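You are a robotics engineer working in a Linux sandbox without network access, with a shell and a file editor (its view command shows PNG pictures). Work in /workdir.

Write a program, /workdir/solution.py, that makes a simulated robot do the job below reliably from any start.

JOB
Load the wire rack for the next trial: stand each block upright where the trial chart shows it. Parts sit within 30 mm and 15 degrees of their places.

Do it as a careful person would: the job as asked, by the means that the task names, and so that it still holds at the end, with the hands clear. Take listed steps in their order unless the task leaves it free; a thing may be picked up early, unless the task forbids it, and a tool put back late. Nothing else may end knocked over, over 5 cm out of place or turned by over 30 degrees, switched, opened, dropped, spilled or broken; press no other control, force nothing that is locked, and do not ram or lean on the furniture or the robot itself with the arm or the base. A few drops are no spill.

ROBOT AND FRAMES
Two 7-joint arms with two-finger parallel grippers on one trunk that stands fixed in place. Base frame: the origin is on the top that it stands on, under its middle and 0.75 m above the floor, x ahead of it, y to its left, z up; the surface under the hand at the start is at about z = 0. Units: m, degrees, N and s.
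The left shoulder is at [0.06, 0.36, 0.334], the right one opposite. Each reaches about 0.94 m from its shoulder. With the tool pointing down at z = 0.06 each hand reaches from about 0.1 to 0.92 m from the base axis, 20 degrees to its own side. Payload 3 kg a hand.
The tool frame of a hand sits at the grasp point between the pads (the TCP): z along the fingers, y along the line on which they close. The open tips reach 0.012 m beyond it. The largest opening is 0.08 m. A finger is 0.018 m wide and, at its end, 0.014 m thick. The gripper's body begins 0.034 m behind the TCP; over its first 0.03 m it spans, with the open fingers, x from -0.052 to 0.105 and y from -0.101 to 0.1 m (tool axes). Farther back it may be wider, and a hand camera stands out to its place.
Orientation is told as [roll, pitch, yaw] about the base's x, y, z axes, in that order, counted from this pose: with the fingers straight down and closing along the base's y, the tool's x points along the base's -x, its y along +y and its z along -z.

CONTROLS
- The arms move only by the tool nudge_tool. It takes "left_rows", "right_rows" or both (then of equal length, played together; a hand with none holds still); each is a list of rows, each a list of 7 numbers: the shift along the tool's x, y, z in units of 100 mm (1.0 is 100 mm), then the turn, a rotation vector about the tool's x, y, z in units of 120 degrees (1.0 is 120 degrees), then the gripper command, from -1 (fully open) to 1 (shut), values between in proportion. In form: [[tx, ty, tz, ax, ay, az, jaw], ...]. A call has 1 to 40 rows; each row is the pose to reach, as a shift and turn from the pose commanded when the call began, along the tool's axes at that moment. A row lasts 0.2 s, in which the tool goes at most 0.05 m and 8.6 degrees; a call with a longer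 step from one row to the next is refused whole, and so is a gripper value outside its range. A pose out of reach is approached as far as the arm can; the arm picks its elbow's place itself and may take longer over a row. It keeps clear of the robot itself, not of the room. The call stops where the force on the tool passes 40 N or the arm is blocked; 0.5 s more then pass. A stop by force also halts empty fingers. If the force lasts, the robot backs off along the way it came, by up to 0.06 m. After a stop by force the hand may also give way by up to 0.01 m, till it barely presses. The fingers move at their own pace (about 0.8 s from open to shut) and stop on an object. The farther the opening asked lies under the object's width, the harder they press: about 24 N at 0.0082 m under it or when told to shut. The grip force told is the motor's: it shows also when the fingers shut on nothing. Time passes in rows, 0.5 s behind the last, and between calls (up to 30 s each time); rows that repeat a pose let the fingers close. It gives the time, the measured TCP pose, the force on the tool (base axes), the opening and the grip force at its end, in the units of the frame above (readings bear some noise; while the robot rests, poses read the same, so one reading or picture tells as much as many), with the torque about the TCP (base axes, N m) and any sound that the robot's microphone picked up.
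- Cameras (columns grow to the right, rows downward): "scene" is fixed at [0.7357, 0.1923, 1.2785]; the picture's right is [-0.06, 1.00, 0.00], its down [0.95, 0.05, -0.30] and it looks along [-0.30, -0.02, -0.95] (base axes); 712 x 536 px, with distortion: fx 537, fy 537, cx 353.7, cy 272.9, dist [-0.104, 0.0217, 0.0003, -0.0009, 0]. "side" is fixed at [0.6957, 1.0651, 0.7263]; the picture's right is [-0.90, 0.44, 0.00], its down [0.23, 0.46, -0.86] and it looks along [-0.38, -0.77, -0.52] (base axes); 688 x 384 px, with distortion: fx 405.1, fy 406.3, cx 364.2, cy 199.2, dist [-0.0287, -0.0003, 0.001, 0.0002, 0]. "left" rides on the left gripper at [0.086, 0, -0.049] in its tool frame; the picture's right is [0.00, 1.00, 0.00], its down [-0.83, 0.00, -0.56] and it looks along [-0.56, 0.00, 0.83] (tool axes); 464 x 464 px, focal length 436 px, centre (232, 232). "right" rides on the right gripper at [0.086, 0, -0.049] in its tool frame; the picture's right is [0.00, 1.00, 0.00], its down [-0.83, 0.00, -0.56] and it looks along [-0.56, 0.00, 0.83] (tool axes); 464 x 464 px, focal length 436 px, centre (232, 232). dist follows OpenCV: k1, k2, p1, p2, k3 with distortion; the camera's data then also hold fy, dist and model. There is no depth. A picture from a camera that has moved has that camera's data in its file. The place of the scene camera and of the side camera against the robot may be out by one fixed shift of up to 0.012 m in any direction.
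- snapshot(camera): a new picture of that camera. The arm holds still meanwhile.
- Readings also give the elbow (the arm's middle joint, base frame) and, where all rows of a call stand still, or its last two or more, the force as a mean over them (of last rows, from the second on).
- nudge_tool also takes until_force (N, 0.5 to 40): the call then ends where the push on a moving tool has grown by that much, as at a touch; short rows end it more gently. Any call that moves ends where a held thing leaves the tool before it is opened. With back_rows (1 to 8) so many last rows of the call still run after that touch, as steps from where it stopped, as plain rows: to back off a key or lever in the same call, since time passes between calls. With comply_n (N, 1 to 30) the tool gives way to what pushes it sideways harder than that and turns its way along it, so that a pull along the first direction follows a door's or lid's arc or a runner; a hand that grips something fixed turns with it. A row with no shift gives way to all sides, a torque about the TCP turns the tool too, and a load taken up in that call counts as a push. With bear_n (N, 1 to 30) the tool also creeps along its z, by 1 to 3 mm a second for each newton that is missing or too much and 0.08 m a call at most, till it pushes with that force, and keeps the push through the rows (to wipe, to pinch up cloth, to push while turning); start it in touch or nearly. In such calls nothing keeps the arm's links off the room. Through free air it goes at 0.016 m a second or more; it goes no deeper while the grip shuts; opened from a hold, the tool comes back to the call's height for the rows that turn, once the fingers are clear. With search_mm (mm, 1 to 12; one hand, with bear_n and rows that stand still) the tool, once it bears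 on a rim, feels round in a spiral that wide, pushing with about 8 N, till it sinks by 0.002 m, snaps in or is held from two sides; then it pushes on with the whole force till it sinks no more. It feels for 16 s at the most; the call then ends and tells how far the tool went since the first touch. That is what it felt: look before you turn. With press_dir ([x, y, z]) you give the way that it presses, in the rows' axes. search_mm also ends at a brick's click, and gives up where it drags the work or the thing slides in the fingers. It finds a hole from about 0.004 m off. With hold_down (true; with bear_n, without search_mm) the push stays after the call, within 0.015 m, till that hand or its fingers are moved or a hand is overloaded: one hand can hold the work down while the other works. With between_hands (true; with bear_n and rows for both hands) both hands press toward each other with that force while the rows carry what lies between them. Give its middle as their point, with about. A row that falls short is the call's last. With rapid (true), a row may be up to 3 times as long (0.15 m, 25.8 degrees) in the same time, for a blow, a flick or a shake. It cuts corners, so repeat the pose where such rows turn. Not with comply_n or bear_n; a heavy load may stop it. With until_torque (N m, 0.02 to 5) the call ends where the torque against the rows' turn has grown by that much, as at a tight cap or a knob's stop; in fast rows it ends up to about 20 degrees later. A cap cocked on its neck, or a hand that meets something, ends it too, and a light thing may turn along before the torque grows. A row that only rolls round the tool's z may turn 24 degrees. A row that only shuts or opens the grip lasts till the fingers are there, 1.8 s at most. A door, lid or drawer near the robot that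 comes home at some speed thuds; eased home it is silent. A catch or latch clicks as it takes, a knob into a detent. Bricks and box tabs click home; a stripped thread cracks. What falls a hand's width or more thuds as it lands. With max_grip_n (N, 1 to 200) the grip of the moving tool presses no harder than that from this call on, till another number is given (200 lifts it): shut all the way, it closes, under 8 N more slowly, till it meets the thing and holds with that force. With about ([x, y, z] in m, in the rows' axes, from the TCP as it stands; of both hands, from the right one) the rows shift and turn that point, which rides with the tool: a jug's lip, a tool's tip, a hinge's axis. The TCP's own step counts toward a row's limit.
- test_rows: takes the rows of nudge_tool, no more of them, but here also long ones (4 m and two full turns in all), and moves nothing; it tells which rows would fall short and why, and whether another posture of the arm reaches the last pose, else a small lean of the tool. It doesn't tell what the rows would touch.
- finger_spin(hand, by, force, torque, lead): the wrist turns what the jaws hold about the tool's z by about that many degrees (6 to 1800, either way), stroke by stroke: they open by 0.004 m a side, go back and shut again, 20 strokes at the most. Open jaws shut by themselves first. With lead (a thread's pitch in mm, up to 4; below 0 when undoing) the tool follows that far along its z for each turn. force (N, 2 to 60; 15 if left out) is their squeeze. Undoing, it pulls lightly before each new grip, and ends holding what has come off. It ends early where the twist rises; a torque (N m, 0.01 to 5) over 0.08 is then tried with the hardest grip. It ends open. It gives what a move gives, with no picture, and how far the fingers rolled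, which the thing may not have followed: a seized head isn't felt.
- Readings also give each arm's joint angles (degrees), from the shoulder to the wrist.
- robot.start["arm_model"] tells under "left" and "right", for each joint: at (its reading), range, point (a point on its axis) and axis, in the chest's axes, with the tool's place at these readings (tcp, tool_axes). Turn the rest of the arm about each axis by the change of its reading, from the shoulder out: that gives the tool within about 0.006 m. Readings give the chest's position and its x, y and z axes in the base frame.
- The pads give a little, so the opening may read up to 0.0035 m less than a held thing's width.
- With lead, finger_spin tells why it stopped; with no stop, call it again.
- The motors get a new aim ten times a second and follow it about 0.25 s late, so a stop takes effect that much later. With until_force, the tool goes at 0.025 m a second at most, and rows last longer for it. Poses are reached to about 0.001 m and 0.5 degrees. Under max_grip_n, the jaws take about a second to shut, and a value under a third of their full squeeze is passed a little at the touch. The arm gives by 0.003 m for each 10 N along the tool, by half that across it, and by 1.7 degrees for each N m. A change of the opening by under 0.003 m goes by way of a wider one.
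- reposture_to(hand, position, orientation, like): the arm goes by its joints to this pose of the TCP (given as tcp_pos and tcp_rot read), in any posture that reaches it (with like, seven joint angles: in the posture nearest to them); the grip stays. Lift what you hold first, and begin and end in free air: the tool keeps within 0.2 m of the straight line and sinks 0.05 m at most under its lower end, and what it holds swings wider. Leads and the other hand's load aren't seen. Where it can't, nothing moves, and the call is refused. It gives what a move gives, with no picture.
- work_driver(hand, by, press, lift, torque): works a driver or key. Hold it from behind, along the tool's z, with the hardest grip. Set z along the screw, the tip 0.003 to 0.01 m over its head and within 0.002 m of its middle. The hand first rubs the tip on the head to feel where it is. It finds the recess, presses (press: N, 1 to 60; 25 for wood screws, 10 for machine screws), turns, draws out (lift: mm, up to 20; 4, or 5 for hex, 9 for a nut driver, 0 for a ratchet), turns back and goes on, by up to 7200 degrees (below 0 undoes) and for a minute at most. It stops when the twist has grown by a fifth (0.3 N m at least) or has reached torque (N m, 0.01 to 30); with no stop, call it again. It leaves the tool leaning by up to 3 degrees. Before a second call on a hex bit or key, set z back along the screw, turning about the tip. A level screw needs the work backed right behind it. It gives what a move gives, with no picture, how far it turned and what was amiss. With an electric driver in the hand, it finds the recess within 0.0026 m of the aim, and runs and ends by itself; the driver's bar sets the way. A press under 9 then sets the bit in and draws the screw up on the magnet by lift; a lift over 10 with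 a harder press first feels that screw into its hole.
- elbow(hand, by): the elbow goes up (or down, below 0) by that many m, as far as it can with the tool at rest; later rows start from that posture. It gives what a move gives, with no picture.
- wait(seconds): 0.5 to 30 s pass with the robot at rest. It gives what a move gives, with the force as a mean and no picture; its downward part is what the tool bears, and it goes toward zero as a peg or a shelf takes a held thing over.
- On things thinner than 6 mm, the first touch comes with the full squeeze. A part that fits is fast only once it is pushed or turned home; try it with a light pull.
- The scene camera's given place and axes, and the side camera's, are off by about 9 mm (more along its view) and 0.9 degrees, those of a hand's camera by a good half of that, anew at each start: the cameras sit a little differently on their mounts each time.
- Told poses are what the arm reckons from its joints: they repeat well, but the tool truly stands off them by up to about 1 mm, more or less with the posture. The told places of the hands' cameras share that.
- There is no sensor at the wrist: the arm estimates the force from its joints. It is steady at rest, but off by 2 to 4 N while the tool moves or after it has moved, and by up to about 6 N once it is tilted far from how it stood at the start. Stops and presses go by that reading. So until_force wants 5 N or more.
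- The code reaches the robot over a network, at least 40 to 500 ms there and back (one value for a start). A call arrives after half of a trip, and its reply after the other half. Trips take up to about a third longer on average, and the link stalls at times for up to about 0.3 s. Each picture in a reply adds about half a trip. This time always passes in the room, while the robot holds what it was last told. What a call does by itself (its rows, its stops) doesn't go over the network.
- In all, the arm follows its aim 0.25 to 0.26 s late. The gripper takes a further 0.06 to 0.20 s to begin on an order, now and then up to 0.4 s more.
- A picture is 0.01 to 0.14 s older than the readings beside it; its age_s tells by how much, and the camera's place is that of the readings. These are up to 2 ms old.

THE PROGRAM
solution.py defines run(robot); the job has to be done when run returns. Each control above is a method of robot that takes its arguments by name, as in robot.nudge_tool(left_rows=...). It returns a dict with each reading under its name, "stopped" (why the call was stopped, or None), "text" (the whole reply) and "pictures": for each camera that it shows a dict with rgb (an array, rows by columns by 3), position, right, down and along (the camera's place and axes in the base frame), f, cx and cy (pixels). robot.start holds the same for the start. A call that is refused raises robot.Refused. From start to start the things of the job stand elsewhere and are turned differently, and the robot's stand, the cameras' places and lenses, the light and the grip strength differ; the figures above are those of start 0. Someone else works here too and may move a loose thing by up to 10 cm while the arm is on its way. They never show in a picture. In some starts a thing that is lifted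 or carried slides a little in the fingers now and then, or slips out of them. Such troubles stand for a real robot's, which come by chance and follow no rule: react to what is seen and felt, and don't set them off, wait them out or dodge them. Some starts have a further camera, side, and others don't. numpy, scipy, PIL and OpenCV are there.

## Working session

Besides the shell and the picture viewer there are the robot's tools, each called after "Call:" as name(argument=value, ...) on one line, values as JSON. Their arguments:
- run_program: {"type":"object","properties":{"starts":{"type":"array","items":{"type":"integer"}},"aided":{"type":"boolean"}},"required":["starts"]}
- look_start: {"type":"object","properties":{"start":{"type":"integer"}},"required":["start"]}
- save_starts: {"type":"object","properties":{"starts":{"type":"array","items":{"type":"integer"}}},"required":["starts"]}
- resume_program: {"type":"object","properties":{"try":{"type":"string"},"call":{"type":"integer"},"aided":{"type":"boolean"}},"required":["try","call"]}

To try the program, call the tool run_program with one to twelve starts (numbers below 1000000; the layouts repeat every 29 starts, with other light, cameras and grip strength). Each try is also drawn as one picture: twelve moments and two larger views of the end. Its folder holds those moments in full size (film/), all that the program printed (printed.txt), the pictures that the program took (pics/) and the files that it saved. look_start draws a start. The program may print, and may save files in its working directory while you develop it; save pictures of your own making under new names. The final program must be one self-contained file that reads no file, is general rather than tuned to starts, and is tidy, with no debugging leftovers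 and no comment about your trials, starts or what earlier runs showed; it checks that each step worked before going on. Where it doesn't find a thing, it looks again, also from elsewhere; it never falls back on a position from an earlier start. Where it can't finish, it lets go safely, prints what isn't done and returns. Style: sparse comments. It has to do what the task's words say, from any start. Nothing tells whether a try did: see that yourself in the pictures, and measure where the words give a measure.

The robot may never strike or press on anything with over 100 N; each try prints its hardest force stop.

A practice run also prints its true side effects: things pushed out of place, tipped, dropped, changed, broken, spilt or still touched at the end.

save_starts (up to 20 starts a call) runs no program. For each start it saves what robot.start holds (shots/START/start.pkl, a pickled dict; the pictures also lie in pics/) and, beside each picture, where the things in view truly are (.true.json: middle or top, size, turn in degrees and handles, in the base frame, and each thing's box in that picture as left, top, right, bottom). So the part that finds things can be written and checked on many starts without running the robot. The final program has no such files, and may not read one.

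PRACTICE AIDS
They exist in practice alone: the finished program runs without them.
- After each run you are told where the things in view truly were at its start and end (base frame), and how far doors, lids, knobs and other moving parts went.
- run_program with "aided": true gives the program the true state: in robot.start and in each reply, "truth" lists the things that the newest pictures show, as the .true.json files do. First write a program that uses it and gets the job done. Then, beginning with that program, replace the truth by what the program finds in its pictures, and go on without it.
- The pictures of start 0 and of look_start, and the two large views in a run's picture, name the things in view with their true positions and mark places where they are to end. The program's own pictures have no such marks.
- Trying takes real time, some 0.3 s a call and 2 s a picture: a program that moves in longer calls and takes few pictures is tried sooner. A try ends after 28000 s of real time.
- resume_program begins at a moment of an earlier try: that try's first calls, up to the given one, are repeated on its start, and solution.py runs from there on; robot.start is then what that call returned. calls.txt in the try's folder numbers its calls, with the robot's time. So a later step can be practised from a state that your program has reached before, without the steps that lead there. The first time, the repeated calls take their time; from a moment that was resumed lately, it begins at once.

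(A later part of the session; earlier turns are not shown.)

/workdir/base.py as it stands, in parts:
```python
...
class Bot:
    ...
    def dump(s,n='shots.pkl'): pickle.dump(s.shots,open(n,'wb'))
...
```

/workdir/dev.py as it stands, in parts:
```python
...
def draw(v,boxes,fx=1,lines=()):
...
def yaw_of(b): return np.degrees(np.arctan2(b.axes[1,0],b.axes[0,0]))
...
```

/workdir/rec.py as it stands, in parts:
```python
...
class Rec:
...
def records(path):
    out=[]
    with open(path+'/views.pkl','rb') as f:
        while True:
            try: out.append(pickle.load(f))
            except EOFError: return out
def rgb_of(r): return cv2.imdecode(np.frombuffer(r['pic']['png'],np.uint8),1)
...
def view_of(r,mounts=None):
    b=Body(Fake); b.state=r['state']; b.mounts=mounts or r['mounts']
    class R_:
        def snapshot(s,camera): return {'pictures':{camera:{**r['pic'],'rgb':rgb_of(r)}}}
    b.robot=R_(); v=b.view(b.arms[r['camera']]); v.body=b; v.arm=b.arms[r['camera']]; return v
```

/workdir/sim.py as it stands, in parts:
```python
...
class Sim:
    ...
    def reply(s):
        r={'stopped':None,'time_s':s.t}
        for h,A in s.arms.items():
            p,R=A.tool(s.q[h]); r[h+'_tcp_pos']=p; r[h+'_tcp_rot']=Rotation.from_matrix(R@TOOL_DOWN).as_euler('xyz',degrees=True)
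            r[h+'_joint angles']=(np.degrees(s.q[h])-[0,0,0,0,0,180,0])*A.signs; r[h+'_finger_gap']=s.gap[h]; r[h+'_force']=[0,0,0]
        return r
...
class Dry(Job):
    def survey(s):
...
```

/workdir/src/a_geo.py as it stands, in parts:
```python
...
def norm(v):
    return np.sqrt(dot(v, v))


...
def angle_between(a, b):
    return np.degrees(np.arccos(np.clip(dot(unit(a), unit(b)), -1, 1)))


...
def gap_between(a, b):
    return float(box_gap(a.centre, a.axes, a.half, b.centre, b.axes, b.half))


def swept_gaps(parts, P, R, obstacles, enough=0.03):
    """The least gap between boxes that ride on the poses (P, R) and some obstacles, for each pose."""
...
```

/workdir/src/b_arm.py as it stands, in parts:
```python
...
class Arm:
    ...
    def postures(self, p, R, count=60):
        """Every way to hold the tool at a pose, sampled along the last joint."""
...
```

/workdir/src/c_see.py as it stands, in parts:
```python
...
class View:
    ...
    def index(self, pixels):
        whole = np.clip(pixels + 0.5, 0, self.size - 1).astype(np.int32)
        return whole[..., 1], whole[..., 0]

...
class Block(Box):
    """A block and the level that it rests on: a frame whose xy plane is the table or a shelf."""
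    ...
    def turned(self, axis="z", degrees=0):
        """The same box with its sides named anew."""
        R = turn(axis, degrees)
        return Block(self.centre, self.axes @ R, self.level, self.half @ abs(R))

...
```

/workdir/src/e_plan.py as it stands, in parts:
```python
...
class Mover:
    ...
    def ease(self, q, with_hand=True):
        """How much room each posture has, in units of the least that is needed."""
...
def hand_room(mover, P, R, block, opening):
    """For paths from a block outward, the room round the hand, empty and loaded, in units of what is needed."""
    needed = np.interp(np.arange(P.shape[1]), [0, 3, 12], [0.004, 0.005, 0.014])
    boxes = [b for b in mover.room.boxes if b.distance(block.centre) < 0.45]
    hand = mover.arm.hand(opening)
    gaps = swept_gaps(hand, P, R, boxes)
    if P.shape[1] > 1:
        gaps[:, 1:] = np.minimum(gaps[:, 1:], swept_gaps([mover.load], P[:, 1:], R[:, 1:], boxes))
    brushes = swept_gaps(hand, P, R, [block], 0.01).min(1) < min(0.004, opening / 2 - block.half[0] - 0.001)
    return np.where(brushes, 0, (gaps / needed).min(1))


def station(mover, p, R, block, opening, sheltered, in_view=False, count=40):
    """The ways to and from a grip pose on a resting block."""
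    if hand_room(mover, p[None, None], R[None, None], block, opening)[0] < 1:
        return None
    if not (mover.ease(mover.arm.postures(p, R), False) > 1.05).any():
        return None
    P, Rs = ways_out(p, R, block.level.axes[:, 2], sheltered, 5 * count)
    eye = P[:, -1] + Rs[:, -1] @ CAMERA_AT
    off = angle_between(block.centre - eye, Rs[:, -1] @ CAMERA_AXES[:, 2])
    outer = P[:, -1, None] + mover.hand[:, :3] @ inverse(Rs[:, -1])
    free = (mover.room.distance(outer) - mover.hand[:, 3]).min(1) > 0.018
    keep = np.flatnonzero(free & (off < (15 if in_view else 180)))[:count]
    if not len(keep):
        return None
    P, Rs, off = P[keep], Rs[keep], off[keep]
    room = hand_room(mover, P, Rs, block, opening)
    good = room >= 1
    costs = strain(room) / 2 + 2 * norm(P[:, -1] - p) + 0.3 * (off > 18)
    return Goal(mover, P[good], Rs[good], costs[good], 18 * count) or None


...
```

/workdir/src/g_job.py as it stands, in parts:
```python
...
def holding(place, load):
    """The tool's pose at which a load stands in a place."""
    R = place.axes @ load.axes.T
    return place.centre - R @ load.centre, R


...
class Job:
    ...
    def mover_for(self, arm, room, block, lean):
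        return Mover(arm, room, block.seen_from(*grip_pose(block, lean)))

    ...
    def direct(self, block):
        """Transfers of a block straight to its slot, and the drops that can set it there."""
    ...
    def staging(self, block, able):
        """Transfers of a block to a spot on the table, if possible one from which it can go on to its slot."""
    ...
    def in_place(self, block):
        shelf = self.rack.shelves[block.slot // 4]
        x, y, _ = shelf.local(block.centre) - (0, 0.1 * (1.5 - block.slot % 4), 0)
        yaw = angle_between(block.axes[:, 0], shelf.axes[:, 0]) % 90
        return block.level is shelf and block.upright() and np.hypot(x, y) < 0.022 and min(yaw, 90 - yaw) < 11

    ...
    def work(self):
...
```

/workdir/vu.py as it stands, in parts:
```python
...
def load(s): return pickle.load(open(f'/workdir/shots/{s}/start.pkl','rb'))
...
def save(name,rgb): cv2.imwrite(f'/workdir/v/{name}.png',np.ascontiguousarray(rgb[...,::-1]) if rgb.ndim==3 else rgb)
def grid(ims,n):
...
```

```bash
cd /workdir && cat > t15.py <<'EOF'
from sim import *
n=int(sys.argv[1]); r=Sim(n); j=Dry(r); j.n=n
try: j.work()
except Exception as e: print('EXC')
print(j.out)
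for b in j.blocks:
    if not j.in_place(b): print(b.slot,b.centre.round(3),round(yaw_of(b)),b.moves)
pickle.dump((r.q,[(b.centre,b.axes,b.slot,b.moves,-1 if b.level is TABLE else j.rack.shelves.index(b.level)) for b in j.blocks]),open(f'st{n}.pkl','wb'))
for b in j.blocks:
    if not j.in_place(b):
        t,able=j.direct(b); print(b.slot,len(t),[(d.goal.mover.arm.name,round(d.cost,1)) for d in able],len(j.staging(b,able)))
EOF
export OMP_NUM_THREADS=1; (timeout 560 python t15.py 9 > o1.txt 2>&1 &) ; timeout 560 python t15.py 3 > o2.txt 2>&1; sleep 15; cat o1.txt o2.txt
```

```text
['7l57!', '0l0', '3l25', '1r25', '2l25', '5r57', '11r57', '10r53', '6r57', '8l61', '9l57', '4l0*', '4l57']
```

```bash
cd /workdir && sleep 20; cat o1.txt
```

```text
['7r57!', '0l0', '3l25', '1l0', '9l57', '5l57', '10r57', '6r25*', '6r57', '11l53', '8r0*', '8l61']
2 [ 0.176 -0.265  0.052] 137 0
4 [ 0.156 -0.202  0.052] -64 0
2 0 [('left', np.float64(0.8)), ('right', np.float64(0.8)), ('right', np.float64(0.9)), ('left', np.float64(0.9))] 0
4 0 [('right', np.float64(3.2)), ('left', np.float64(3.3)), ('left', np.float64(3.9)), ('right', np.float64(3.9)), ('right', np.float64(5.4)), ('left', np.float64(5.5))] 0
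```

```bash
cd /workdir && cat > t16.py <<'EOF'
from sim import *
n=int(sys.argv[1]); r=Sim(n); j=Dry(r); j.n=n; j.survey()
r.q,B=pickle.load(open(f'st{n}.pkl','rb')); j.body.state=r.reply(); j.blocks=[]
for c,a,slot,moves,l in B:
    b=Block(c,a,TABLE if l<0 else j.rack.shelves[l]); b.slot=slot; b.moves=moves; j.blocks.append(b)
for b in j.blocks:
    if j.in_place(b): continue
    room=j.room(without=b)
    for arm in j.arms:
      for lean in (0,25,-25,57):
        m=j.mover_for(arm,room,b,lean); out=[]
        for face in range(4):
            h=b.turned('z',90*face); p,R=holding(h,m.load)
            hr=hand_room(m,p[None,None],R[None,None],b,0.067)[0]; q=arm.postures(p,R)
            e=m.ease(q,False).max() if len(q) else -9
            out.append(f'{hr:.1f}/{e:.1f}/{station(m,p,R,b,0.067,False,True) is not None:d}{station(m,p,R,b,0.067,False,False) is not None:d}')
        print(b.slot,arm.name,lean,out)
EOF
OMP_NUM_THREADS=1 python t16.py 9
```

```text
2 left 0 ['-8.7/2.5/00', '-3.3/2.5/00', '-8.7/2.5/00', '-7.8/1.9/00']
2 left 25 ['-5.8/5.4/00', '-3.7/5.4/00', '-11.0/3.4/00', '-14.4/-2.4/00']
2 left -25 ['-11.0/3.4/00', '-7.0/-2.4/00', '-5.8/5.4/00', '-3.7/5.4/00']
2 left 57 ['-0.7/-9.0/00', '-5.5/4.4/00', '-7.5/0.9/00', '-14.4/-5.6/00']
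2 right 0 ['-8.7/-1.8/00', '-3.3/-1.8/00', '-8.7/-1.9/00', '-7.8/-1.9/00']
2 right 25 ['-5.8/1.8/00', '-3.7/-9.0/00', '-11.0/1.5/00', '-14.4/-9.0/00']
2 right -25 ['-11.0/1.6/00', '-7.0/-9.0/00', '-5.8/1.8/00', '-3.7/-9.0/00']
2 right 57 ['-0.7/-0.2/00', '-5.5/4.4/00', '-7.5/-2.9/00', '-14.4/-4.7/00']
4 left 0 ['3.0/5.8/00', '-4.6/4.6/00', '3.0/5.8/00', '-4.6/5.8/00']
4 left 25 ['7.4/5.8/00', '-4.4/0.9/00', '-4.2/3.2/00', '-4.7/5.8/00']
4 left -25 ['-2.7/3.2/00', '-4.7/5.8/00', '7.4/5.8/00', '-4.4/2.4/00']
4 left 57 ['4.2/0.7/00', '-12.3/-1.8/00', '-9.8/1.4/00', '-3.9/4.4/00']
4 right 0 ['3.0/1.6/00', '-4.6/1.5/00', '3.0/1.5/00', '-4.6/1.6/00']
4 right 25 ['7.4/0.4/00', '-4.4/-9.0/00', '-4.2/-1.1/00', '-4.7/0.8/00']
4 right -25 ['-2.7/-1.1/00', '-4.7/0.5/00', '7.4/0.3/00', '-4.4/-9.0/00']
4 right 57 ['4.2/0.7/00', '-12.3/-4.2/00', '-9.8/1.4/00', '-3.9/4.4/00']
```

```bash
cd /workdir && python - <<'EOF'
s=open('src/e_plan.py').read()
a=s.index("    gaps = swept_gaps(hand, P, R, boxes)"); b=s.index("def station(")
s=s[:a]+'''    gaps = swept_gaps(hand, P, R, boxes)
    brushes = swept_gaps(hand, P, R, [block], 0.01).min(1) < min(0.004, opening / 2 - block.half[0] - 0.001)
    if P.shape[1] > 1:
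        neighbours = [b for b in boxes if isinstance(b, Block) and gap_between(b, block) < 0.012]
        others = [b for b in boxes if b not in neighbours]
        gaps[:, 1:] = np.minimum(gaps[:, 1:], swept_gaps([mover.load], P[:, 1:], R[:, 1:], others))
        for neighbour in neighbours:
            beside = swept_gaps([mover.load], P, R, [neighbour])
            brushes |= beside.min(1) < np.minimum(beside[:, 0] - 0.001, 0.005)
    return np.where(brushes, 0, (gaps / needed).min(1))


'''+s[b:]
open('src/e_plan.py','w').write(s)
EOF
OMP_NUM_THREADS=1 python t16.py 9 | grep "^4 left"
cat > solution.py <<'EOF'
import sys,os,time
sys.path.insert(0,'/workdir')
from rec import *
class Dev(Job):
    def identify(s,views):
        T=[t for t in s.body.robot.start['truth'] if t['name']=='block']
        for b in s.blocks:
            b.slot=int(np.argmin([norm(b.centre-t['centre']) for t in T])); b.moves=0
            print(b.slot,((b.centre-T[b.slot]['centre'])*1000).round(1),file=s.body.robot.log)
        print(len(T),len(s.blocks),s.rack.centre,s.rack.yaw)
    def carry_out(s,p,d,*a):
        t0=s.body.state['time_s']; n0=s.body.robot.n
        print('try',p.block.slot,p.arm.name,round(angle_between(p.load.axes[:,2],-UP)),'slot' if d.place.level is not TABLE else d.place.centre.round(2),p.price,round(d.cost,1),'call',n0,'t',t0,file=s.body.robot.log)
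        s.note=None
        super().carry_out(p,d,*a); print('  ',s.note,file=s.body.robot.log)
def run(robot):
    r=Rec(robot); j=Dev(r); r.job=j; j.work()
EOF
```

```text
4 left 0 ['3.0/5.8/11', '-4.6/4.6/00', '3.0/5.8/11', '-4.6/5.8/00']
4 left 25 ['7.4/5.8/11', '-4.4/0.9/00', '-4.2/3.2/00', '-4.7/5.8/00']
4 left -25 ['-2.7/3.2/00', '-4.7/5.8/00', '7.4/5.8/11', '-4.4/2.4/00']
4 left 57 ['4.2/0.7/00', '-12.3/-1.8/00', '-9.8/1.4/00', '-3.9/4.4/00']
```

Call:
run_program(starts=[0,13,11,3], aided=true)

```text
start 0: the program ran to its end; ended at 1082 s after 405 calls; force stops 0; side effects: none; picture: runs/008_start0/film.png
truly, at the start (base frame, m): block middle [0.359, 0.031, 0.052], turned 130.0 degrees; block middle [0.333, 0.304, 0.052], turned 18.0 degrees; block middle [0.227, -0.211, 0.052], turned -79.0 degrees; block middle [0.562, 0.55, 0.052], turned 70.0 degrees; block middle [0.315, -0.181, 0.05], turned 170.0 degrees; block middle [0.218, 0.591, 0.054], turned -35.0 degrees; block middle [0.335, 0.404, 0.053], turned -92.0 degrees; block middle [0.519, 0.35, 0.265], turned 8.0 degrees; block middle [0.257, -0.087, 0.052], turned -36.0 degrees; block middle [0.408, 0.57, 0.05], turned -74.0 degrees; block middle [0.188, 0.442, 0.051], turned 43.0 degrees; block middle [0.114, -0.051, 0.052], turned -88.0 degrees; wire basket rack middle [0.523, 0.201, 0.24], turned 1.0 degrees
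truly, at the end (base frame, m): block middle [0.532, 0.352, 0.469], turned 91.0 degrees; block middle [0.534, 0.251, 0.469], turned 1.0 degrees; block middle [0.219, -0.216, 0.052], turned -81.0 degrees; block middle [0.535, 0.052, 0.469], turned -179.0 degrees; block middle [0.284, -0.153, 0.05], turned -125.0 degrees; block middle [0.522, 0.248, 0.264], turned 0.0 degrees; block middle [0.522, 0.154, 0.263], turned 1.0 degrees; block middle [0.519, 0.35, 0.265], turned 8.0 degrees; block middle [0.501, 0.341, 0.058], turned 91.0 degrees; block middle [0.505, 0.248, 0.056], turned 91.0 degrees; block middle [0.188, 0.442, 0.051], turned 43.0 degrees; block middle [0.5, 0.064, 0.059], turned 2.0 degrees
truly, parts that move: depth camera head turns from -27 (shut) to 10 (open) degrees: 0.3 at the start, 0.3 to 0.3 on the way, 0.3 at the end; table monitor screen turns from -12 (shut) to 4 (open) degrees: 0.1 at the start, 0.1 to 0.1 on the way, 0.1 at the end; back monitor screen turns from -12 (shut) to 4 (open) degrees: 0 at the start, 0 to 0 on the way, 0 at the end; table monitor power key slides from 0 (shut) to 2 (open) mm: -0 at the start, -0 to -0 on the way, -0 at the end
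12 12 [0.5216 0.2013 0.24  ] 0.4999999999999999

start 13: the program crashed; ended at 339 s after 155 calls; force stops 0; side effects: green block is still touched; blue block is still touched; picture: runs/008_start13/film.png
truly, at the start (base frame, m): block middle [0.206, 0.115, 0.052], turned -53.0 degrees; block middle [0.197, 0.272, 0.052], turned 112.0 degrees; block middle [0.208, -0.209, 0.052], turned 174.0 degrees; block middle [0.559, 0.387, 0.052], turned 93.0 degrees; block middle [0.253, -0.353, 0.05], turned 103.0 degrees; block middle [0.239, 0.454, 0.054], turned -134.0 degrees; block middle [0.371, 0.175, 0.053], turned -111.0 degrees; block middle [0.469, 0.028, 0.268], turned -37.0 degrees; block middle [0.363, -0.061, 0.052], turned 154.0 degrees; block middle [0.361, 0.263, 0.05], turned -167.0 degrees; block middle [0.339, 0.074, 0.051], turned -165.0 degrees; block middle [0.345, -0.178, 0.052], turned 19.0 degrees; wire basket rack middle [0.523, 0.051, 0.24], turned 1.0 degrees; table monitor screen middle [0.762, 0.107, 0.329], turned to 0.1 degrees (shut -12.0, open 4.0); depth camera head middle [0.359, 0.806, 0.536], turned to 0.3 degrees (shut -27.0, open 10.0); depth camera middle [0.359, 0.814, 0.475], turned -1.0 degrees
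truly, at the end (base frame, m): block middle [0.535, 0.195, 0.469], turned -89.0 degrees; block middle [0.531, 0.101, 0.469], turned 0.0 degrees; block middle [0.534, 0.002, 0.469], turned -180.0 degrees; block middle [0.534, -0.099, 0.469], turned 180.0 degrees; block middle [0.224, -0.417, 0.05], turned 106.0 degrees; block middle [0.514, 0.097, 0.279], turned 1.0 degrees; block middle [0.371, 0.175, 0.053], turned -111.0 degrees; block middle [0.499, 0.017, 0.266], turned -68.0 degrees; block middle [0.363, -0.061, 0.052], turned 154.0 degrees; block middle [0.361, 0.263, 0.05], turned -167.0 degrees; block middle [0.339, 0.074, 0.051], turned -165.0 degrees; block middle [0.345, -0.178, 0.052], turned 19.0 degrees; wire basket rack middle [0.523, 0.051, 0.24], turned 1.0 degrees; table monitor screen middle [0.762, 0.107, 0.329], turned to 0.1 degrees (shut -12.0, open 4.0); table monitor middle [0.792, 0.107, 0.207], turned -89.0 degrees
truly, parts that move: table monitor screen turns from -12 (shut) to 4 (open) degrees: 0.1 at the start, 0.1 to 0.1 on the way, 0.1 at the end; depth camera head turns from -27 (shut) to 10 (open) degrees: 0.3 at the start, 0.3 to 0.3 on the way, 0.3 at the end; back monitor screen turns from -12 (shut) to 4 (open) degrees: 0 at the start, 0 to 0 on the way, 0 at the end
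12 12 [0.5239 0.051  0.24  ] 0.4
Traceback (most recent call last):
  File "solution.py", line 17, in run
    r=Rec(robot); j=Dev(r); r.job=j; j.work()
                                     ~~~~~~^^
  File "/workdir/src/g_job.py", line 340, in work
    if all(self.in_place(b) for b in self.blocks) or not self.step():
                                                         ~~~~~~~~~^^
  File "/workdir/src/g_job.py", line 286, in step
    self.carry_out(pick, drop, fetch, carry)
    ~~~~~~~~~~~~~~^^^^^^^^^^^^^^^^^^^^^^^^^^
  File "solution.py", line 15, in carry_out
    super().carry_out(p,d,*a); print('  ',s.note,file=s.body.robot.log)
    ~~~~~~~~~~~~~~~~~^^^^^^^^
  File "/workdir/src/g_job.py", line 321, in carry_out
    body.move(arm, [*P[5:0:-1], P[0] + 0.005 * up], R[5::-1], 0.02, until_force=10)
    ~~~~~~~~~^^^^^^^^^^^^^^^^^^^^^^^^^^^^^^^^^^^^^^^^^^^^^^^^^^^^^^^^^^^^^^^^^^^^^^
  File "/workdir/src/f_body.py", line 45, in move
    raise Halted(self.state["stopped"])
dev.Halted: stopped in row 6 (left hand): the force on the tool changed by as much as was asked; the commanded pose now lies on the row's line, as far along as the tool got

start 11: the program crashed; ended at 416 s after 163 calls; force stops 0; side effects: orange block is still touched; picture: runs/008_start11/film.png
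truly, at the start (base frame, m): block middle [0.318, 0.195, 0.052], turned -121.0 degrees; block middle [0.179, 0.557, 0.052], turned -57.0 degrees; block middle [0.248, 0.067, 0.052], turned 31.0 degrees; block middle [0.547, 0.714, 0.052], turned -48.0 degrees; block middle [0.214, -0.095, 0.05], turned 135.0 degrees; block middle [0.342, 0.55, 0.054], turned -166.0 degrees; block middle [0.173, 0.712, 0.053], turned -83.0 degrees; block middle [0.519, 0.55, 0.265], turned 8.0 degrees; block middle [0.294, 0.33, 0.052], turned 81.0 degrees; block middle [0.393, 0.739, 0.05], turned 32.0 degrees; block middle [0.169, 0.191, 0.051], turned -50.0 degrees; block middle [0.178, 0.464, 0.052], turned 74.0 degrees; wire basket rack middle [0.523, 0.401, 0.24], turned 1.0 degrees; table monitor screen middle [0.762, 0.457, 0.329], turned to 0.1 degrees (shut -12.0, open 4.0)
truly, at the end (base frame, m): block middle [0.533, 0.551, 0.469], turned -90.0 degrees; block middle [0.172, 0.552, 0.052], turned -56.0 degrees; block middle [0.248, 0.067, 0.052], turned 31.0 degrees; block middle [0.547, 0.714, 0.052], turned -48.0 degrees; block middle [0.517, 0.54, 0.261], turned -173.0 degrees; block middle [0.512, 0.446, 0.265], turned -90.0 degrees; block middle [0.513, 0.352, 0.264], turned -89.0 degrees; block middle [0.521, 0.257, 0.265], turned -11.0 degrees; block middle [0.294, 0.33, 0.052], turned 81.0 degrees; block middle [0.393, 0.739, 0.05], turned 32.0 degrees; block middle [0.169, 0.191, 0.051], turned -50.0 degrees; block middle [0.178, 0.464, 0.052], turned 74.0 degrees; wire basket rack middle [0.523, 0.401, 0.24], turned 1.0 degrees
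truly, parts that move: table monitor screen turns from -12 (shut) to 4 (open) degrees: 0.1 at the start, 0.1 to 0.1 on the way, 0.1 at the end; table monitor power key slides from 0 (shut) to 2 (open) mm: -0 at the start, -0 to -0 on the way, -0 at the end
12 12 [0.5221 0.3993 0.24  ] 0.7
Traceback (most recent call last):
  File "solution.py", line 17, in run
    r=Rec(robot); j=Dev(r); r.job=j; j.work()
                                     ~~~~~~^^
  File "/workdir/src/g_job.py", line 340, in work
    if all(self.in_place(b) for b in self.blocks) or not self.step():
                                                         ~~~~~~~~~^^
  File "/workdir/src/g_job.py", line 286, in step
    self.carry_out(pick, drop, fetch, carry)
    ~~~~~~~~~~~~~~^^^^^^^^^^^^^^^^^^^^^^^^^^
  File "solution.py", line 15, in carry_out
    super().carry_out(p,d,*a); print('  ',s.note,file=s.body.robot.log)
    ~~~~~~~~~~~~~~~~~^^^^^^^^
  File "/workdir/src/g_job.py", line 302, in carry_out
    body.move(arm, P[9::-1], R[9::-1], 0.02, until_force=10)
    ~~~~~~~~~^^^^^^^^^^^^^^^^^^^^^^^^^^^^^^^^^^^^^^^^^^^^^^^
  File "/workdir/src/f_body.py", line 45, in move
    raise Halted(self.state["stopped"])
dev.Halted: stopped in row 10 (left hand): the force on the tool changed by as much as was asked; the commanded pose now lies on the row's line, as far along as the tool got

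start 3: the program crashed; ended at 818 s after 368 calls; force stops 0; side effects: blue block is still touched; picture: runs/008_start3/film.png
truly, at the start (base frame, m): block middle [0.324, -0.053, 0.052], turned -24.0 degrees; block middle [0.312, 0.413, 0.052], turned 8.0 degrees; block middle [0.152, -0.261, 0.052], turned 32.0 degrees; block middle [0.569, 0.36, 0.052], turned 161.0 degrees; block middle [0.287, -0.397, 0.05], turned 172.0 degrees; block middle [0.196, 0.419, 0.054], turned -45.0 degrees; block middle [0.214, 0.247, 0.053], turned 121.0 degrees; block middle [0.516, 0.149, 0.265], turned 10.0 degrees; block middle [0.265, -0.284, 0.052], turned -113.0 degrees; block middle [0.436, 0.34, 0.05], turned 20.0 degrees; block middle [0.358, 0.206, 0.051], turned -17.0 degrees; block middle [0.18, -0.148, 0.052], turned -115.0 degrees; table monitor power key middle [0.735, -0.189, 0.169], slid to -0.0 (shut 0.0, open 0.002); depth camera head middle [0.359, 0.756, 0.536], turned to 0.3 degrees (shut -27.0, open 10.0); depth camera middle [0.359, 0.764, 0.475], turned -1.0 degrees; trial chart middle [0.633, -0.55, 0.124], turned -125.0 degrees
truly, at the end (base frame, m): block middle [0.528, 0.151, 0.469], turned 1.0 degrees; block middle [0.529, 0.05, 0.469], turned 6.0 degrees; block middle [0.538, -0.049, 0.469], turned -178.0 degrees; block middle [0.569, 0.36, 0.052], turned 161.0 degrees; block middle [0.517, 0.142, 0.261], turned 7.0 degrees; block middle [0.196, 0.419, 0.054], turned -45.0 degrees; block middle [0.214, 0.247, 0.053], turned 121.0 degrees; block middle [0.297, 0.273, 0.054], turned 115.0 degrees; block middle [0.497, 0.046, 0.056], turned 90.0 degrees; block middle [0.365, 0.205, 0.051], turned -21.0 degrees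; block middle [0.166, -0.138, 0.052], turned -96.0 degrees; depth camera head middle [0.359, 0.756, 0.536], turned to 0.3 degrees (shut -27.0, open 10.0); depth camera middle [0.359, 0.764, 0.475], turned -1.0 degrees; wire basket rack middle [0.524, 0.0, 0.24], turned 2.0 degrees; back monitor screen middle [0.316, 0.773, 0.307], turned to 0.0 degrees (shut -12.0, open 4.0)
truly, parts that move: table monitor power key slides from 0 (shut) to 2 (open) mm: -0 at the start, -0 to -0 on the way, -0 at the end; depth camera head turns from -27 (shut) to 10 (open) degrees: 0.3 at the start, 0.3 to 0.3 on the way, 0.3 at the end; back monitor screen turns from -12 (shut) to 4 (open) degrees: 0 at the start, 0 to 0 on the way, 0 at the end; table monitor screen turns from -12 (shut) to 4 (open) degrees: 0.1 at the start, 0.1 to 0.1 on the way, 0.1 at the end
12 12 [0.5211 0.0005 0.24  ] 2.4
Traceback (most recent call last):
  File "solution.py", line 17, in run
    r=Rec(robot); j=Dev(r); r.job=j; j.work()
                                     ~~~~~~^^
  File "/workdir/src/g_job.py", line 340, in work
    if all(self.in_place(b) for b in self.blocks) or not self.step():
                                                         ~~~~~~~~~^^
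  File "/workdir/src/g_job.py", line 286, in step
    self.carry_out(pick, drop, fetch, carry)
    ~~~~~~~~~~~~~~^^^^^^^^^^^^^^^^^^^^^^^^^^
  File "solution.py", line 15, in carry_out
    super().carry_out(p,d,*a); print('  ',s.note,file=s.body.robot.log)
    ~~~~~~~~~~~~~~~~~^^^^^^^^
  File "/workdir/src/g_job.py", line 302, in carry_out
    body.move(arm, P[9::-1], R[9::-1], 0.02, until_force=10)
    ~~~~~~~~~^^^^^^^^^^^^^^^^^^^^^^^^^^^^^^^^^^^^^^^^^^^^^^^
  File "/workdir/src/f_body.py", line 45, in move
    raise Halted(self.state["stopped"])
dev.Halted: stopped in row 8 (right hand): the force on the tool changed by as much as was asked; the commanded pose now lies on the row's line, as far along as the tool got
```

```bash
cd /workdir && for s in 0 13 11 3; do echo "== $s"; cat runs/008_start$s/log.txt | sed 's/np.float64//g' | cut -c1-170; done
```

```text
== 0
9 [-1.2  0.5 -0.2]
3 [-0.8  0.5 -1.3]
1 [-1.5  1.2 -0.9]
5 [-0.4  1.5 -1.4]
10 [-1.   1.4 -0.9]
6 [-1.1  0.6 -1.6]
4 [-2.7 -0.  -1.2]
8 [-3.1 -0.2 -1.2]
0 [-1.   0.2 -1.6]
11 [-3.5 -0.5 -1.3]
10 [-165.5  -22.     0.5]
7 [-0.4  1.1 -1.3]
try 0 left 0 slot 0 0.8 call 28 t 60.8
43 nudge_tool stopped: stopped in row 5 (left hand): the force on the tool changed by as much as was asked; the commanded pose now lies on the row's line, as far along as
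   ((0.004056310820065634), [-1.4, -0.9, 2.1], 0.0547)
try 3 left 25 slot 0 0.8 call 47 t 134.2
63 nudge_tool stopped: stopped in row 4 (left hand): the force on the tool changed by as much as was asked; the commanded pose now lies on the row's line, as far along as
   ((0.004294788763112513), [-1.7, -1.0, 1.0], 0.0549)
try 5 left 57 slot 0 3.0 call 67 t 187.7
87 nudge_tool stopped: stopped in row 8 (left hand): the force on the tool changed by as much as was asked; the commanded pose now lies on the row's line, as far along as
   ((0.0009288808415042608), [-1.8, -2.2, -2.6], 0.0567)
try 6 left 57 slot 0 2.3 call 91 t 252.3
113 nudge_tool stopped: stopped in row 7 (left hand): the force on the tool changed by as much as was asked; the commanded pose now lies on the row's line, as far along a
   ((-0.00023048625663490464), [-1.7, -1.0, -0.4], 0.0517)
try 9 left 57 slot 0 3.9 call 117 t 318.2
143 nudge_tool stopped: stopped in row 8 (left hand): the force on the tool changed by as much as was asked; the commanded pose now lies on the row's line, as far along a
   ((-0.0015158880417577376), [-1.1, -1.9, -0.3], 0.0556)
try 10 right 57 slot 0 4.0 call 152 t 426.3
   ((-0.00300425374702844), [-0.1, 2.0, 0.2], 0.0)
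try 1 right 0 [0.22 0.03 0.05] 0 5.9 call 179 t 490.3
194 nudge_tool stopped: stopped in row 7 (right hand): the force on the tool changed by as much as was asked; the commanded pose now lies on the row's line, as far along 
   ((-0.0004967978010497198), [1.3, 1.1, -0.1], 0.0549)
try 1 left 0 slot 0 0.8 call 199 t 549.7
214 nudge_tool stopped: stopped in row 5 (left hand): the force on the tool changed by as much as was asked; the commanded pose now lies on the row's line, as far along a
   ((0.0032075418818727952), [-0.7, -1.5, 1.7], 0.0549)
try 8 right 57 slot 0 2.5 call 219 t 603.1
   ((7.328276775227497e-05), [0.7, -1.2, 2.4], 0.0562)
try 4 left 0 [ 0.28 -0.16  0.05] 0 0.9 call 242 t 674.1
260 nudge_tool stopped: stopped in row 7 (left hand): the force on the tool changed by as much as was asked; the commanded pose now lies on the row's line, as far along a
   ((0.00195596820865912), [0.8, -0.8, 0.8], 0.0582)
try 11 left 0 [ 0.18 -0.06  0.05] 0 1.0 call 264 t 720.2
279 nudge_tool stopped: stopped in row 7 (left hand): the force on the tool changed by as much as was asked; the commanded pose now lies on the row's line, as far along a
   ((-0.00023523129030726675), [-1.5, -0.5, -1.7], 0.0589)
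try 4 left 0 [ 0.29 -0.15  0.05] 0 1.0 call 283 t 765.7
300 nudge_tool stopped: stopped in row 7 (left hand): the force on the tool changed by as much as was asked; the commanded pose now lies on the row's line, as far along a
   ((0.00029246597771129257), [-0.5, -1.3, 1.9], 0.0578)
try 11 left 0 [ 0.15 -0.09  0.05] 0 0.9 call 304 t 816.6
319 nudge_tool stopped: stopped in row 7 (left hand): the force on the tool changed by as much as was asked; the commanded pose now lies on the row's line, as far along a
   ((-1.5924714376183702e-05), [1.7, -1.7, 1.2], 0.0588)
try 4 left 0 [ 0.3  -0.15  0.05] 0 1.0 call 323 t 864.4
338 nudge_tool stopped: stopped in row 7 (left hand): the force on the tool changed by as much as was asked; the commanded pose now lies on the row's line, as far along a
   ((5.8430508787010726e-05), [-1.0, -0.7, -0.7], 0.0578)
try 11 left 0 [ 0.19 -0.09  0.05] 0 0.9 call 342 t 913.9
357 nudge_tool stopped: stopped in row 7 (left hand): the force on the tool changed by as much as was asked; the commanded pose now lies on the row's line, as far along a
   ((0.001027220009146776), [-0.9, 0.3, 0.5], 0.0508)
try 11 left 53 slot 0.5 4.9 call 361 t 967.0
381 nudge_tool stopped: stopped in row 7 (left hand): the force on the tool changed by as much as was asked; the commanded pose now lies on the row's line, as far along a
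   ((-0.0006849543792438204), [-1.4, 0.0, -0.1], 0.051)
try 4 left 0 [ 0.28 -0.15  0.05] 0 1.4 call 385 t 1026.7
400 nudge_tool stopped: stopped in row 7 (left hand): the force on the tool changed by as much as was asked; the commanded pose now lies on the row's line, as far along a
   ((0.0005854216456543798), [-2.0, -1.4, -0.3], 0.0577)
== 13
5 [ 1.2 -0.5 -1.7]
1 [ 1.  -1.1 -1.7]
0 [ 0.7 -0.6 -1.2]
9 [ 0.5 -1.9 -0.5]
3 [ 2.3 -1.1 -1.5]
10 [-0. -1.  0.]
8 [-0.4 -0.7  0.1]
2 [ 0.7  0.7 -0.7]
6 [ 0.5 -0.2 -1.4]
4 [ 0.5  0.7 -0.2]
11 [ 0.7 -0.1 -0.1]
5 [-219.9  -35.    -2.5]
try 0 right 25 slot 0 0.9 call 27 t 45.3
45 nudge_tool stopped: stopped in row 6 (right hand): the force on the tool changed by as much as was asked; the commanded pose now lies on the row's line, as far along a
   ((0.00400815732802329), [0.1, 0.9, 0.7], 0.0549)
try 3 left 25 slot 0 0.8 call 50 t 120.6
65 nudge_tool stopped: stopped in row 6 (left hand): the force on the tool changed by as much as was asked; the commanded pose now lies on the row's line, as far along as
   ((0.00458280162566566), [0.6, -1.0, -0.7], 0.0549)
try 1 right 25 slot 0 1.3 call 70 t 162.6
86 nudge_tool stopped: stopped in row 6 (right hand): the force on the tool changed by as much as was asked; the commanded pose now lies on the row's line, as far along a
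   ((0.004087637686912982), [-1.1, 1.2, -0.7], 0.0546)
try 2 left 0 slot 0 0.9 call 91 t 209.1
107 nudge_tool stopped: stopped in row 6 (left hand): the force on the tool changed by as much as was asked; the commanded pose now lies on the row's line, as far along a
   ((0.003400598970690455), [1.5, -1.3, -0.1], 0.0546)
try 4 left 53 slot 0 4.4 call 111 t 245.8
   ((-0.0029169732564908574), [-0.9, -2.0, 0.4], 0.0)
try 5 left 57 slot 0 3.9 call 135 t 291.7
155 nudge_tool stopped: stopped in row 6 (left hand): the force on the tool changed by as much as was asked; the commanded pose now lies on the row's line, as far along a
== 11
0 [-0.6 -2.6 -1.1]
5 [-0.7 -1.6 -2.5]
2 [ 0.  -1.5 -1.1]
11 [-0.6 -2.5 -1.1]
4 [ 0.8 -1.6 -0.8]
9 [-0.9 -1.8 -0.7]
10 [-0.8 -2.4 -0.5]
6 [-0.5 -1.4 -3. ]
7 [ 0.2 -1.4 -1.6]
7 [  26.9 -319.6  175.8]
7 [-19.  -63.7 202.5]
7 [  10.6 -174.9  200.2]
try 7 left 61 slot 1.5 2.2 call 33 t 71.0
55 nudge_tool stopped: stopped in row 5 (left hand): the force on the tool changed by as much as was asked; the commanded pose now lies on the row's line, as far along as
   ((0.0027577817261653895), [1.0, -1.5, -0.7], 0.0612)
try 0 left 0 slot 0 0.8 call 59 t 158.9
77 nudge_tool stopped: stopped in row 6 (left hand): the force on the tool changed by as much as was asked; the commanded pose now lies on the row's line, as far along as
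   ((0.0033345959360063966), [0.5, 1.0, -0.2], 0.0546)
try 4 left 53 slot 0 4.0 call 81 t 210.8
104 nudge_tool stopped: stopped in row 7 (left hand): the force on the tool changed by as much as was asked; the commanded pose now lies on the row's line, as far along a
   ((0.0006536691121762519), [0.6, -1.3, -1.5], 0.0579)
try 5 left 57 slot 0 3.3 call 108 t 277.4
126 nudge_tool stopped: stopped in row 6 (left hand): the force on the tool changed by as much as was asked; the commanded pose now lies on the row's line, as far along a
   ((0.001555647547593127), [0.4, -2.4, 0.6], 0.0576)
try 6 left 57 slot 0 3.3 call 130 t 326.2
154 nudge_tool stopped: stopped in row 7 (left hand): the force on the tool changed by as much as was asked; the commanded pose now lies on the row's line, as far along a
   ((-0.0002284171644581876), [-0.3, -1.3, 0.2], 0.0546)
try 11 left 53 slot 0 5.3 call 158 t 396.2
163 nudge_tool stopped: stopped in row 10 (left hand): the force on the tool changed by as much as was asked; the commanded pose now lies on the row's line, as far along 
== 3
4 [-0.1  0.7 -1. ]
2 [-0.7  0.8 -0.5]
11 [-0.5  0.7 -1. ]
0 [-0.1  0.6 -1.6]
9 [-4.1 -8.4 -0.1]
1 [-3.8 -8.8 -0.6]
7 [  13.5 -292.4  201. ]
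7 [ -11.6 -215.1  202.2]
5 [-167.5  -13.8  -26.5]
2 [ -66.2 -100.5  -24.6]
7 [-4.6 -5.6 -0.4]
0 [168.  -53.7 -17.3]
try 7 left 57 slot 0 2.2 call 27 t 45.0
   ((-0.002512692319115448), [-1.0, 0.3, 0.4], 0.0)
try 0 left 0 slot 0 0.8 call 46 t 112.9
62 nudge_tool stopped: stopped in row 4 (left hand): the force on the tool changed by as much as was asked; the commanded pose now lies on the row's line, as far along as
   ((0.004683248337084664), [0.3, 0.1, 0.9], 0.0547)
try 1 right 0 slot 0 0.9 call 67 t 156.2
87 nudge_tool stopped: stopped in row 5 (right hand): the force on the tool changed by as much as was asked; the commanded pose now lies on the row's line, as far along a
   ((0.004142295583112456), [-1.9, 0.3, 0.9], 0.0557)
try 2 left 25 slot 0 2.4 call 92 t 208.9
108 nudge_tool stopped: stopped in row 6 (left hand): the force on the tool changed by as much as was asked; the commanded pose now lies on the row's line, as far along a
   ((0.0035132497984622243), [0.8, -0.1, -0.7], 0.0547)
try 9 left 57 slot 0 2.1 call 112 t 248.8
135 nudge_tool stopped: stopped in row 7 (left hand): the force on the tool changed by as much as was asked; the commanded pose now lies on the row's line, as far along a
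   ((-4.539027235709058e-05), [-0.1, 0.6, 0.4], 0.0563)
try 7 right 0 [0.35 0.06 0.05] 0 1.9 call 141 t 319.8
   ((-0.0022751699938922815), [-0.4, -0.6, 1.5], 0.0)
try 7 right 61 [0.32 0.29 0.05] 0 3.4 call 161 t 356.1
180 nudge_tool stopped: stopped in row 4 (right hand): the force on the tool changed by as much as was asked; the commanded pose now lies on the row's line, as far along 
   ((0.007573262348361837), [1.2, -0.5, 1.5], 0.0589)
try 4 left 0 [0.44 0.41 0.05] 0 9.3 call 188 t 421.3
211 nudge_tool stopped: stopped in row 5 (left hand): the force on the tool changed by as much as was asked; the commanded pose now lies on the row's line, as far along a
   ((0.0017987236210448981), [1.4, 0.3, 0.0], 0.0578)
try 11 left 0 [ 0.18 -0.18  0.05] 0 0.9 call 215 t 476.2
232 nudge_tool stopped: stopped in row 7 (left hand): the force on the tool changed by as much as was asked; the commanded pose now lies on the row's line, as far along a
   ((-0.00019160413298907608), [0.4, 0.1, 0.3], 0.0587)
try 4 left 0 [0.38 0.43 0.05] 0 1.6 call 236 t 520.4
254 nudge_tool stopped: stopped in row 7 (left hand): the force on the tool changed by as much as was asked; the commanded pose now lies on the row's line, as far along a
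   ((-0.0002465964643251911), [0.0, -0.3, 0.5], 0.0557)
try 4 left 57 slot 0 2.1 call 258 t 563.9
   ((-0.0016452268172883068), [-0.5, 0.5, 3.0], 0.0578)
try 7 left 0 [0.34 0.07 0.05] 0 0.9 call 277 t 609.7
   ((-0.0026814548909918218), [1.0, 0.4, 0.4], 0.0)
try 7 right 0 [0.28 0.3  0.05] 0 0.9 call 297 t 654.8
313 nudge_tool stopped: stopped in row 6 (right hand): the force on the tool changed by as much as was asked; the commanded pose now lies on the row's line, as far along 
   ((0.0030494215807249647), [-0.1, -1.0, 2.1], 0.0589)
try 11 left 0 [ 0.17 -0.14  0.05] 0 0.9 call 319 t 709.5
336 nudge_tool stopped: stopped in row 7 (left hand): the force on the tool changed by as much as was asked; the commanded pose now lies on the row's line, as far along a
   ((0.0002038955038559942), [0.6, -0.3, 0.3], 0.0589)
try 7 left 0 [0.33 0.05 0.05] 0 0.9 call 340 t 749.0
   ((-0.0028814548909918414), [1.0, -0.1, 0.5], 0.0)
try 7 right 0 [0.28 0.3  0.05] 0 0.9 call 361 t 802.0
368 nudge_tool stopped: stopped in row 8 (right hand): the force on the tool changed by as much as was asked; the commanded pose now lies on the row's line, as far along 
```

View /workdir/runs/008_start0/film.png

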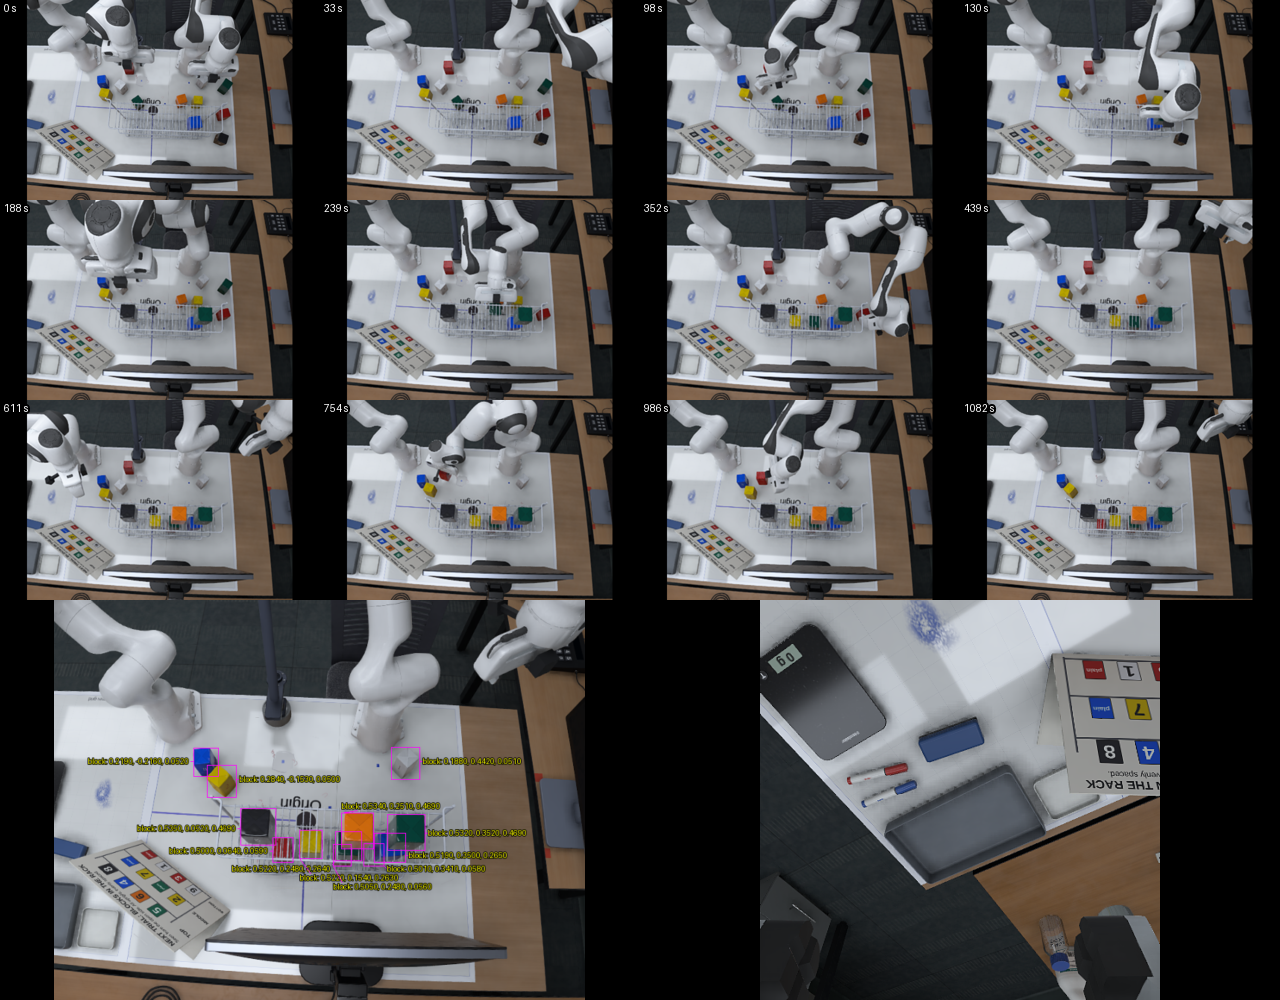

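```bash
cd /workdir && cat > t17.py <<'EOF'
from rec import *
R=records('runs/008_start0')
print([ (r['n'],r['tag']) for r in R[:30]])
r=[r for r in R if r['tag']=='lifted'][2]
print(r['truth'][:3])
ims=[]
for k in (0,2,4):
    i=[i for i,r in enumerate(R) if r['tag']=='before'][k]
    ims+=[cv2.resize(rgb_of(r),None,fx=0.5,fy=0.5,interpolation=cv2.INTER_AREA) for r in R[i:i+7]]
save('a',grid(ims,7))
EOF
python t17.py
```

```text
[(5, 'survey'), (7, 'survey'), (9, 'survey'), (11, 'survey'), (13, 'survey'), (15, 'survey'), (17, 'survey'), (19, 'survey'), (21, 'survey'), (23, 'survey'), (25, 'survey'), (28, 'survey'), (31, 'before'), (34, 'round'), (36, 'shut'), (38, 'lifted'), (40, 'carried'), (45, 'released'), (47, 'after'), (51, 'before'), (54, 'round'), (56, 'shut'), (58, 'lifted'), (60, 'carried'), (65, 'released'), (67, 'after'), (73, 'before'), (76, 'round'), (78, 'shut'), (80, 'lifted')]
[{'name': 'block', 'centre': [0.532, 0.352, 0.469], 'size': [0.055, 0.055, 0.103], 'yaw': 91.0, 'tilt': 4, 'foot_top_z': [0.416, 0.522]}, {'name': 'block', 'centre': [0.333, 0.304, 0.052], 'size': [0.055, 0.055, 0.103], 'yaw': 18.0, 'tilt': 0, 'foot_top_z': [0.0, 0.103]}, {'name': 'block', 'centre': [0.227, -0.211, 0.052], 'size': [0.055, 0.055, 0.103], 'yaw': -79.0, 'tilt': 0, 'foot_top_z': [0.0, 0.103]}]
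```

View /workdir/v/a.png

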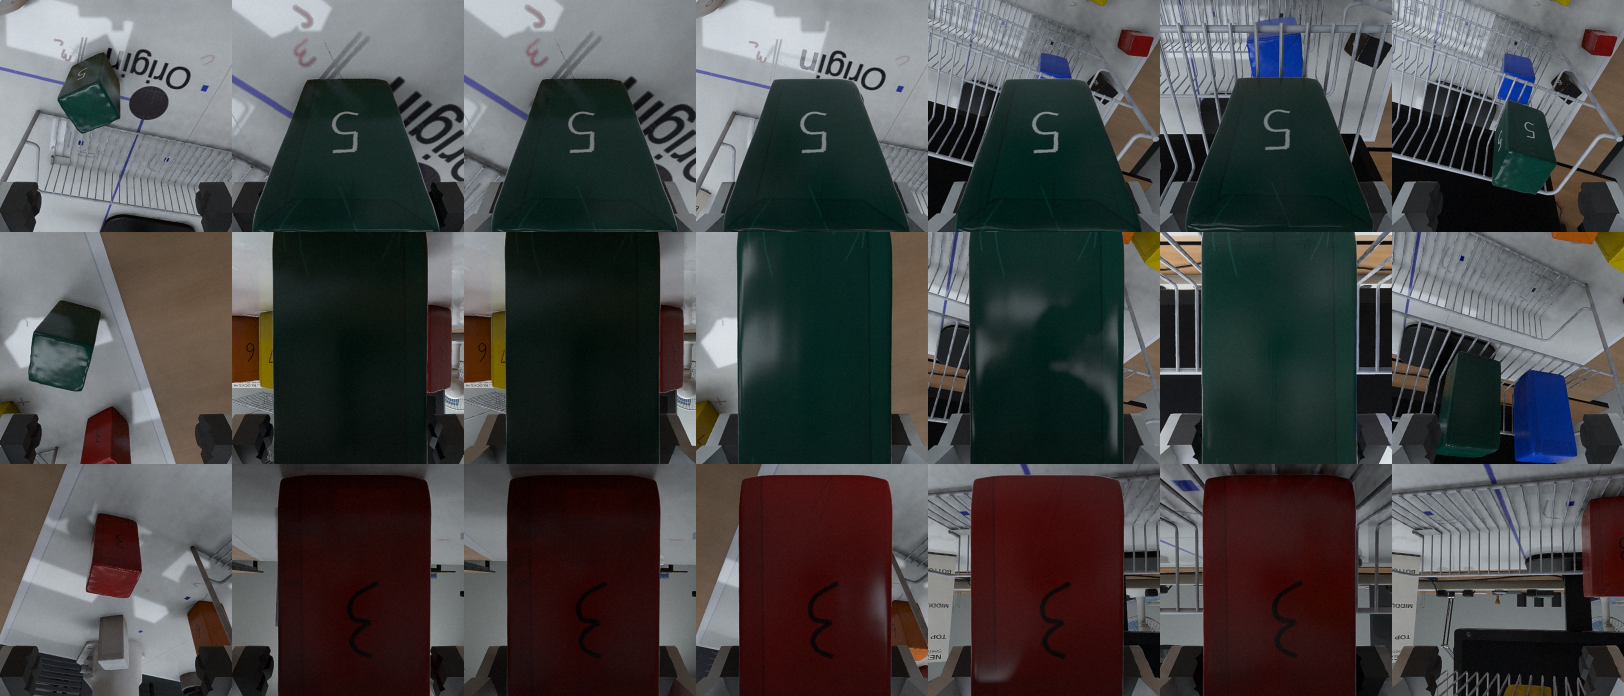

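```bash
cd /workdir && cat > t18.py <<'EOF'
from rec import *
R=records(sys.argv[1]); S=[r for r in R if r['tag']=='survey']; last=[r for r in R if r['tag']=='before'][0]
B=[Box(c,a,h) for c,a,h,_ in last['blocks']]
ims=[cv2.resize(draw(view_of(r,last['mounts']),B),None,fx=0.8,fy=0.8,interpolation=cv2.INTER_AREA) for r in S]
save('a',grid(ims,5))
EOF
python t18.py runs/008_start3
```

```text
(no output)
```

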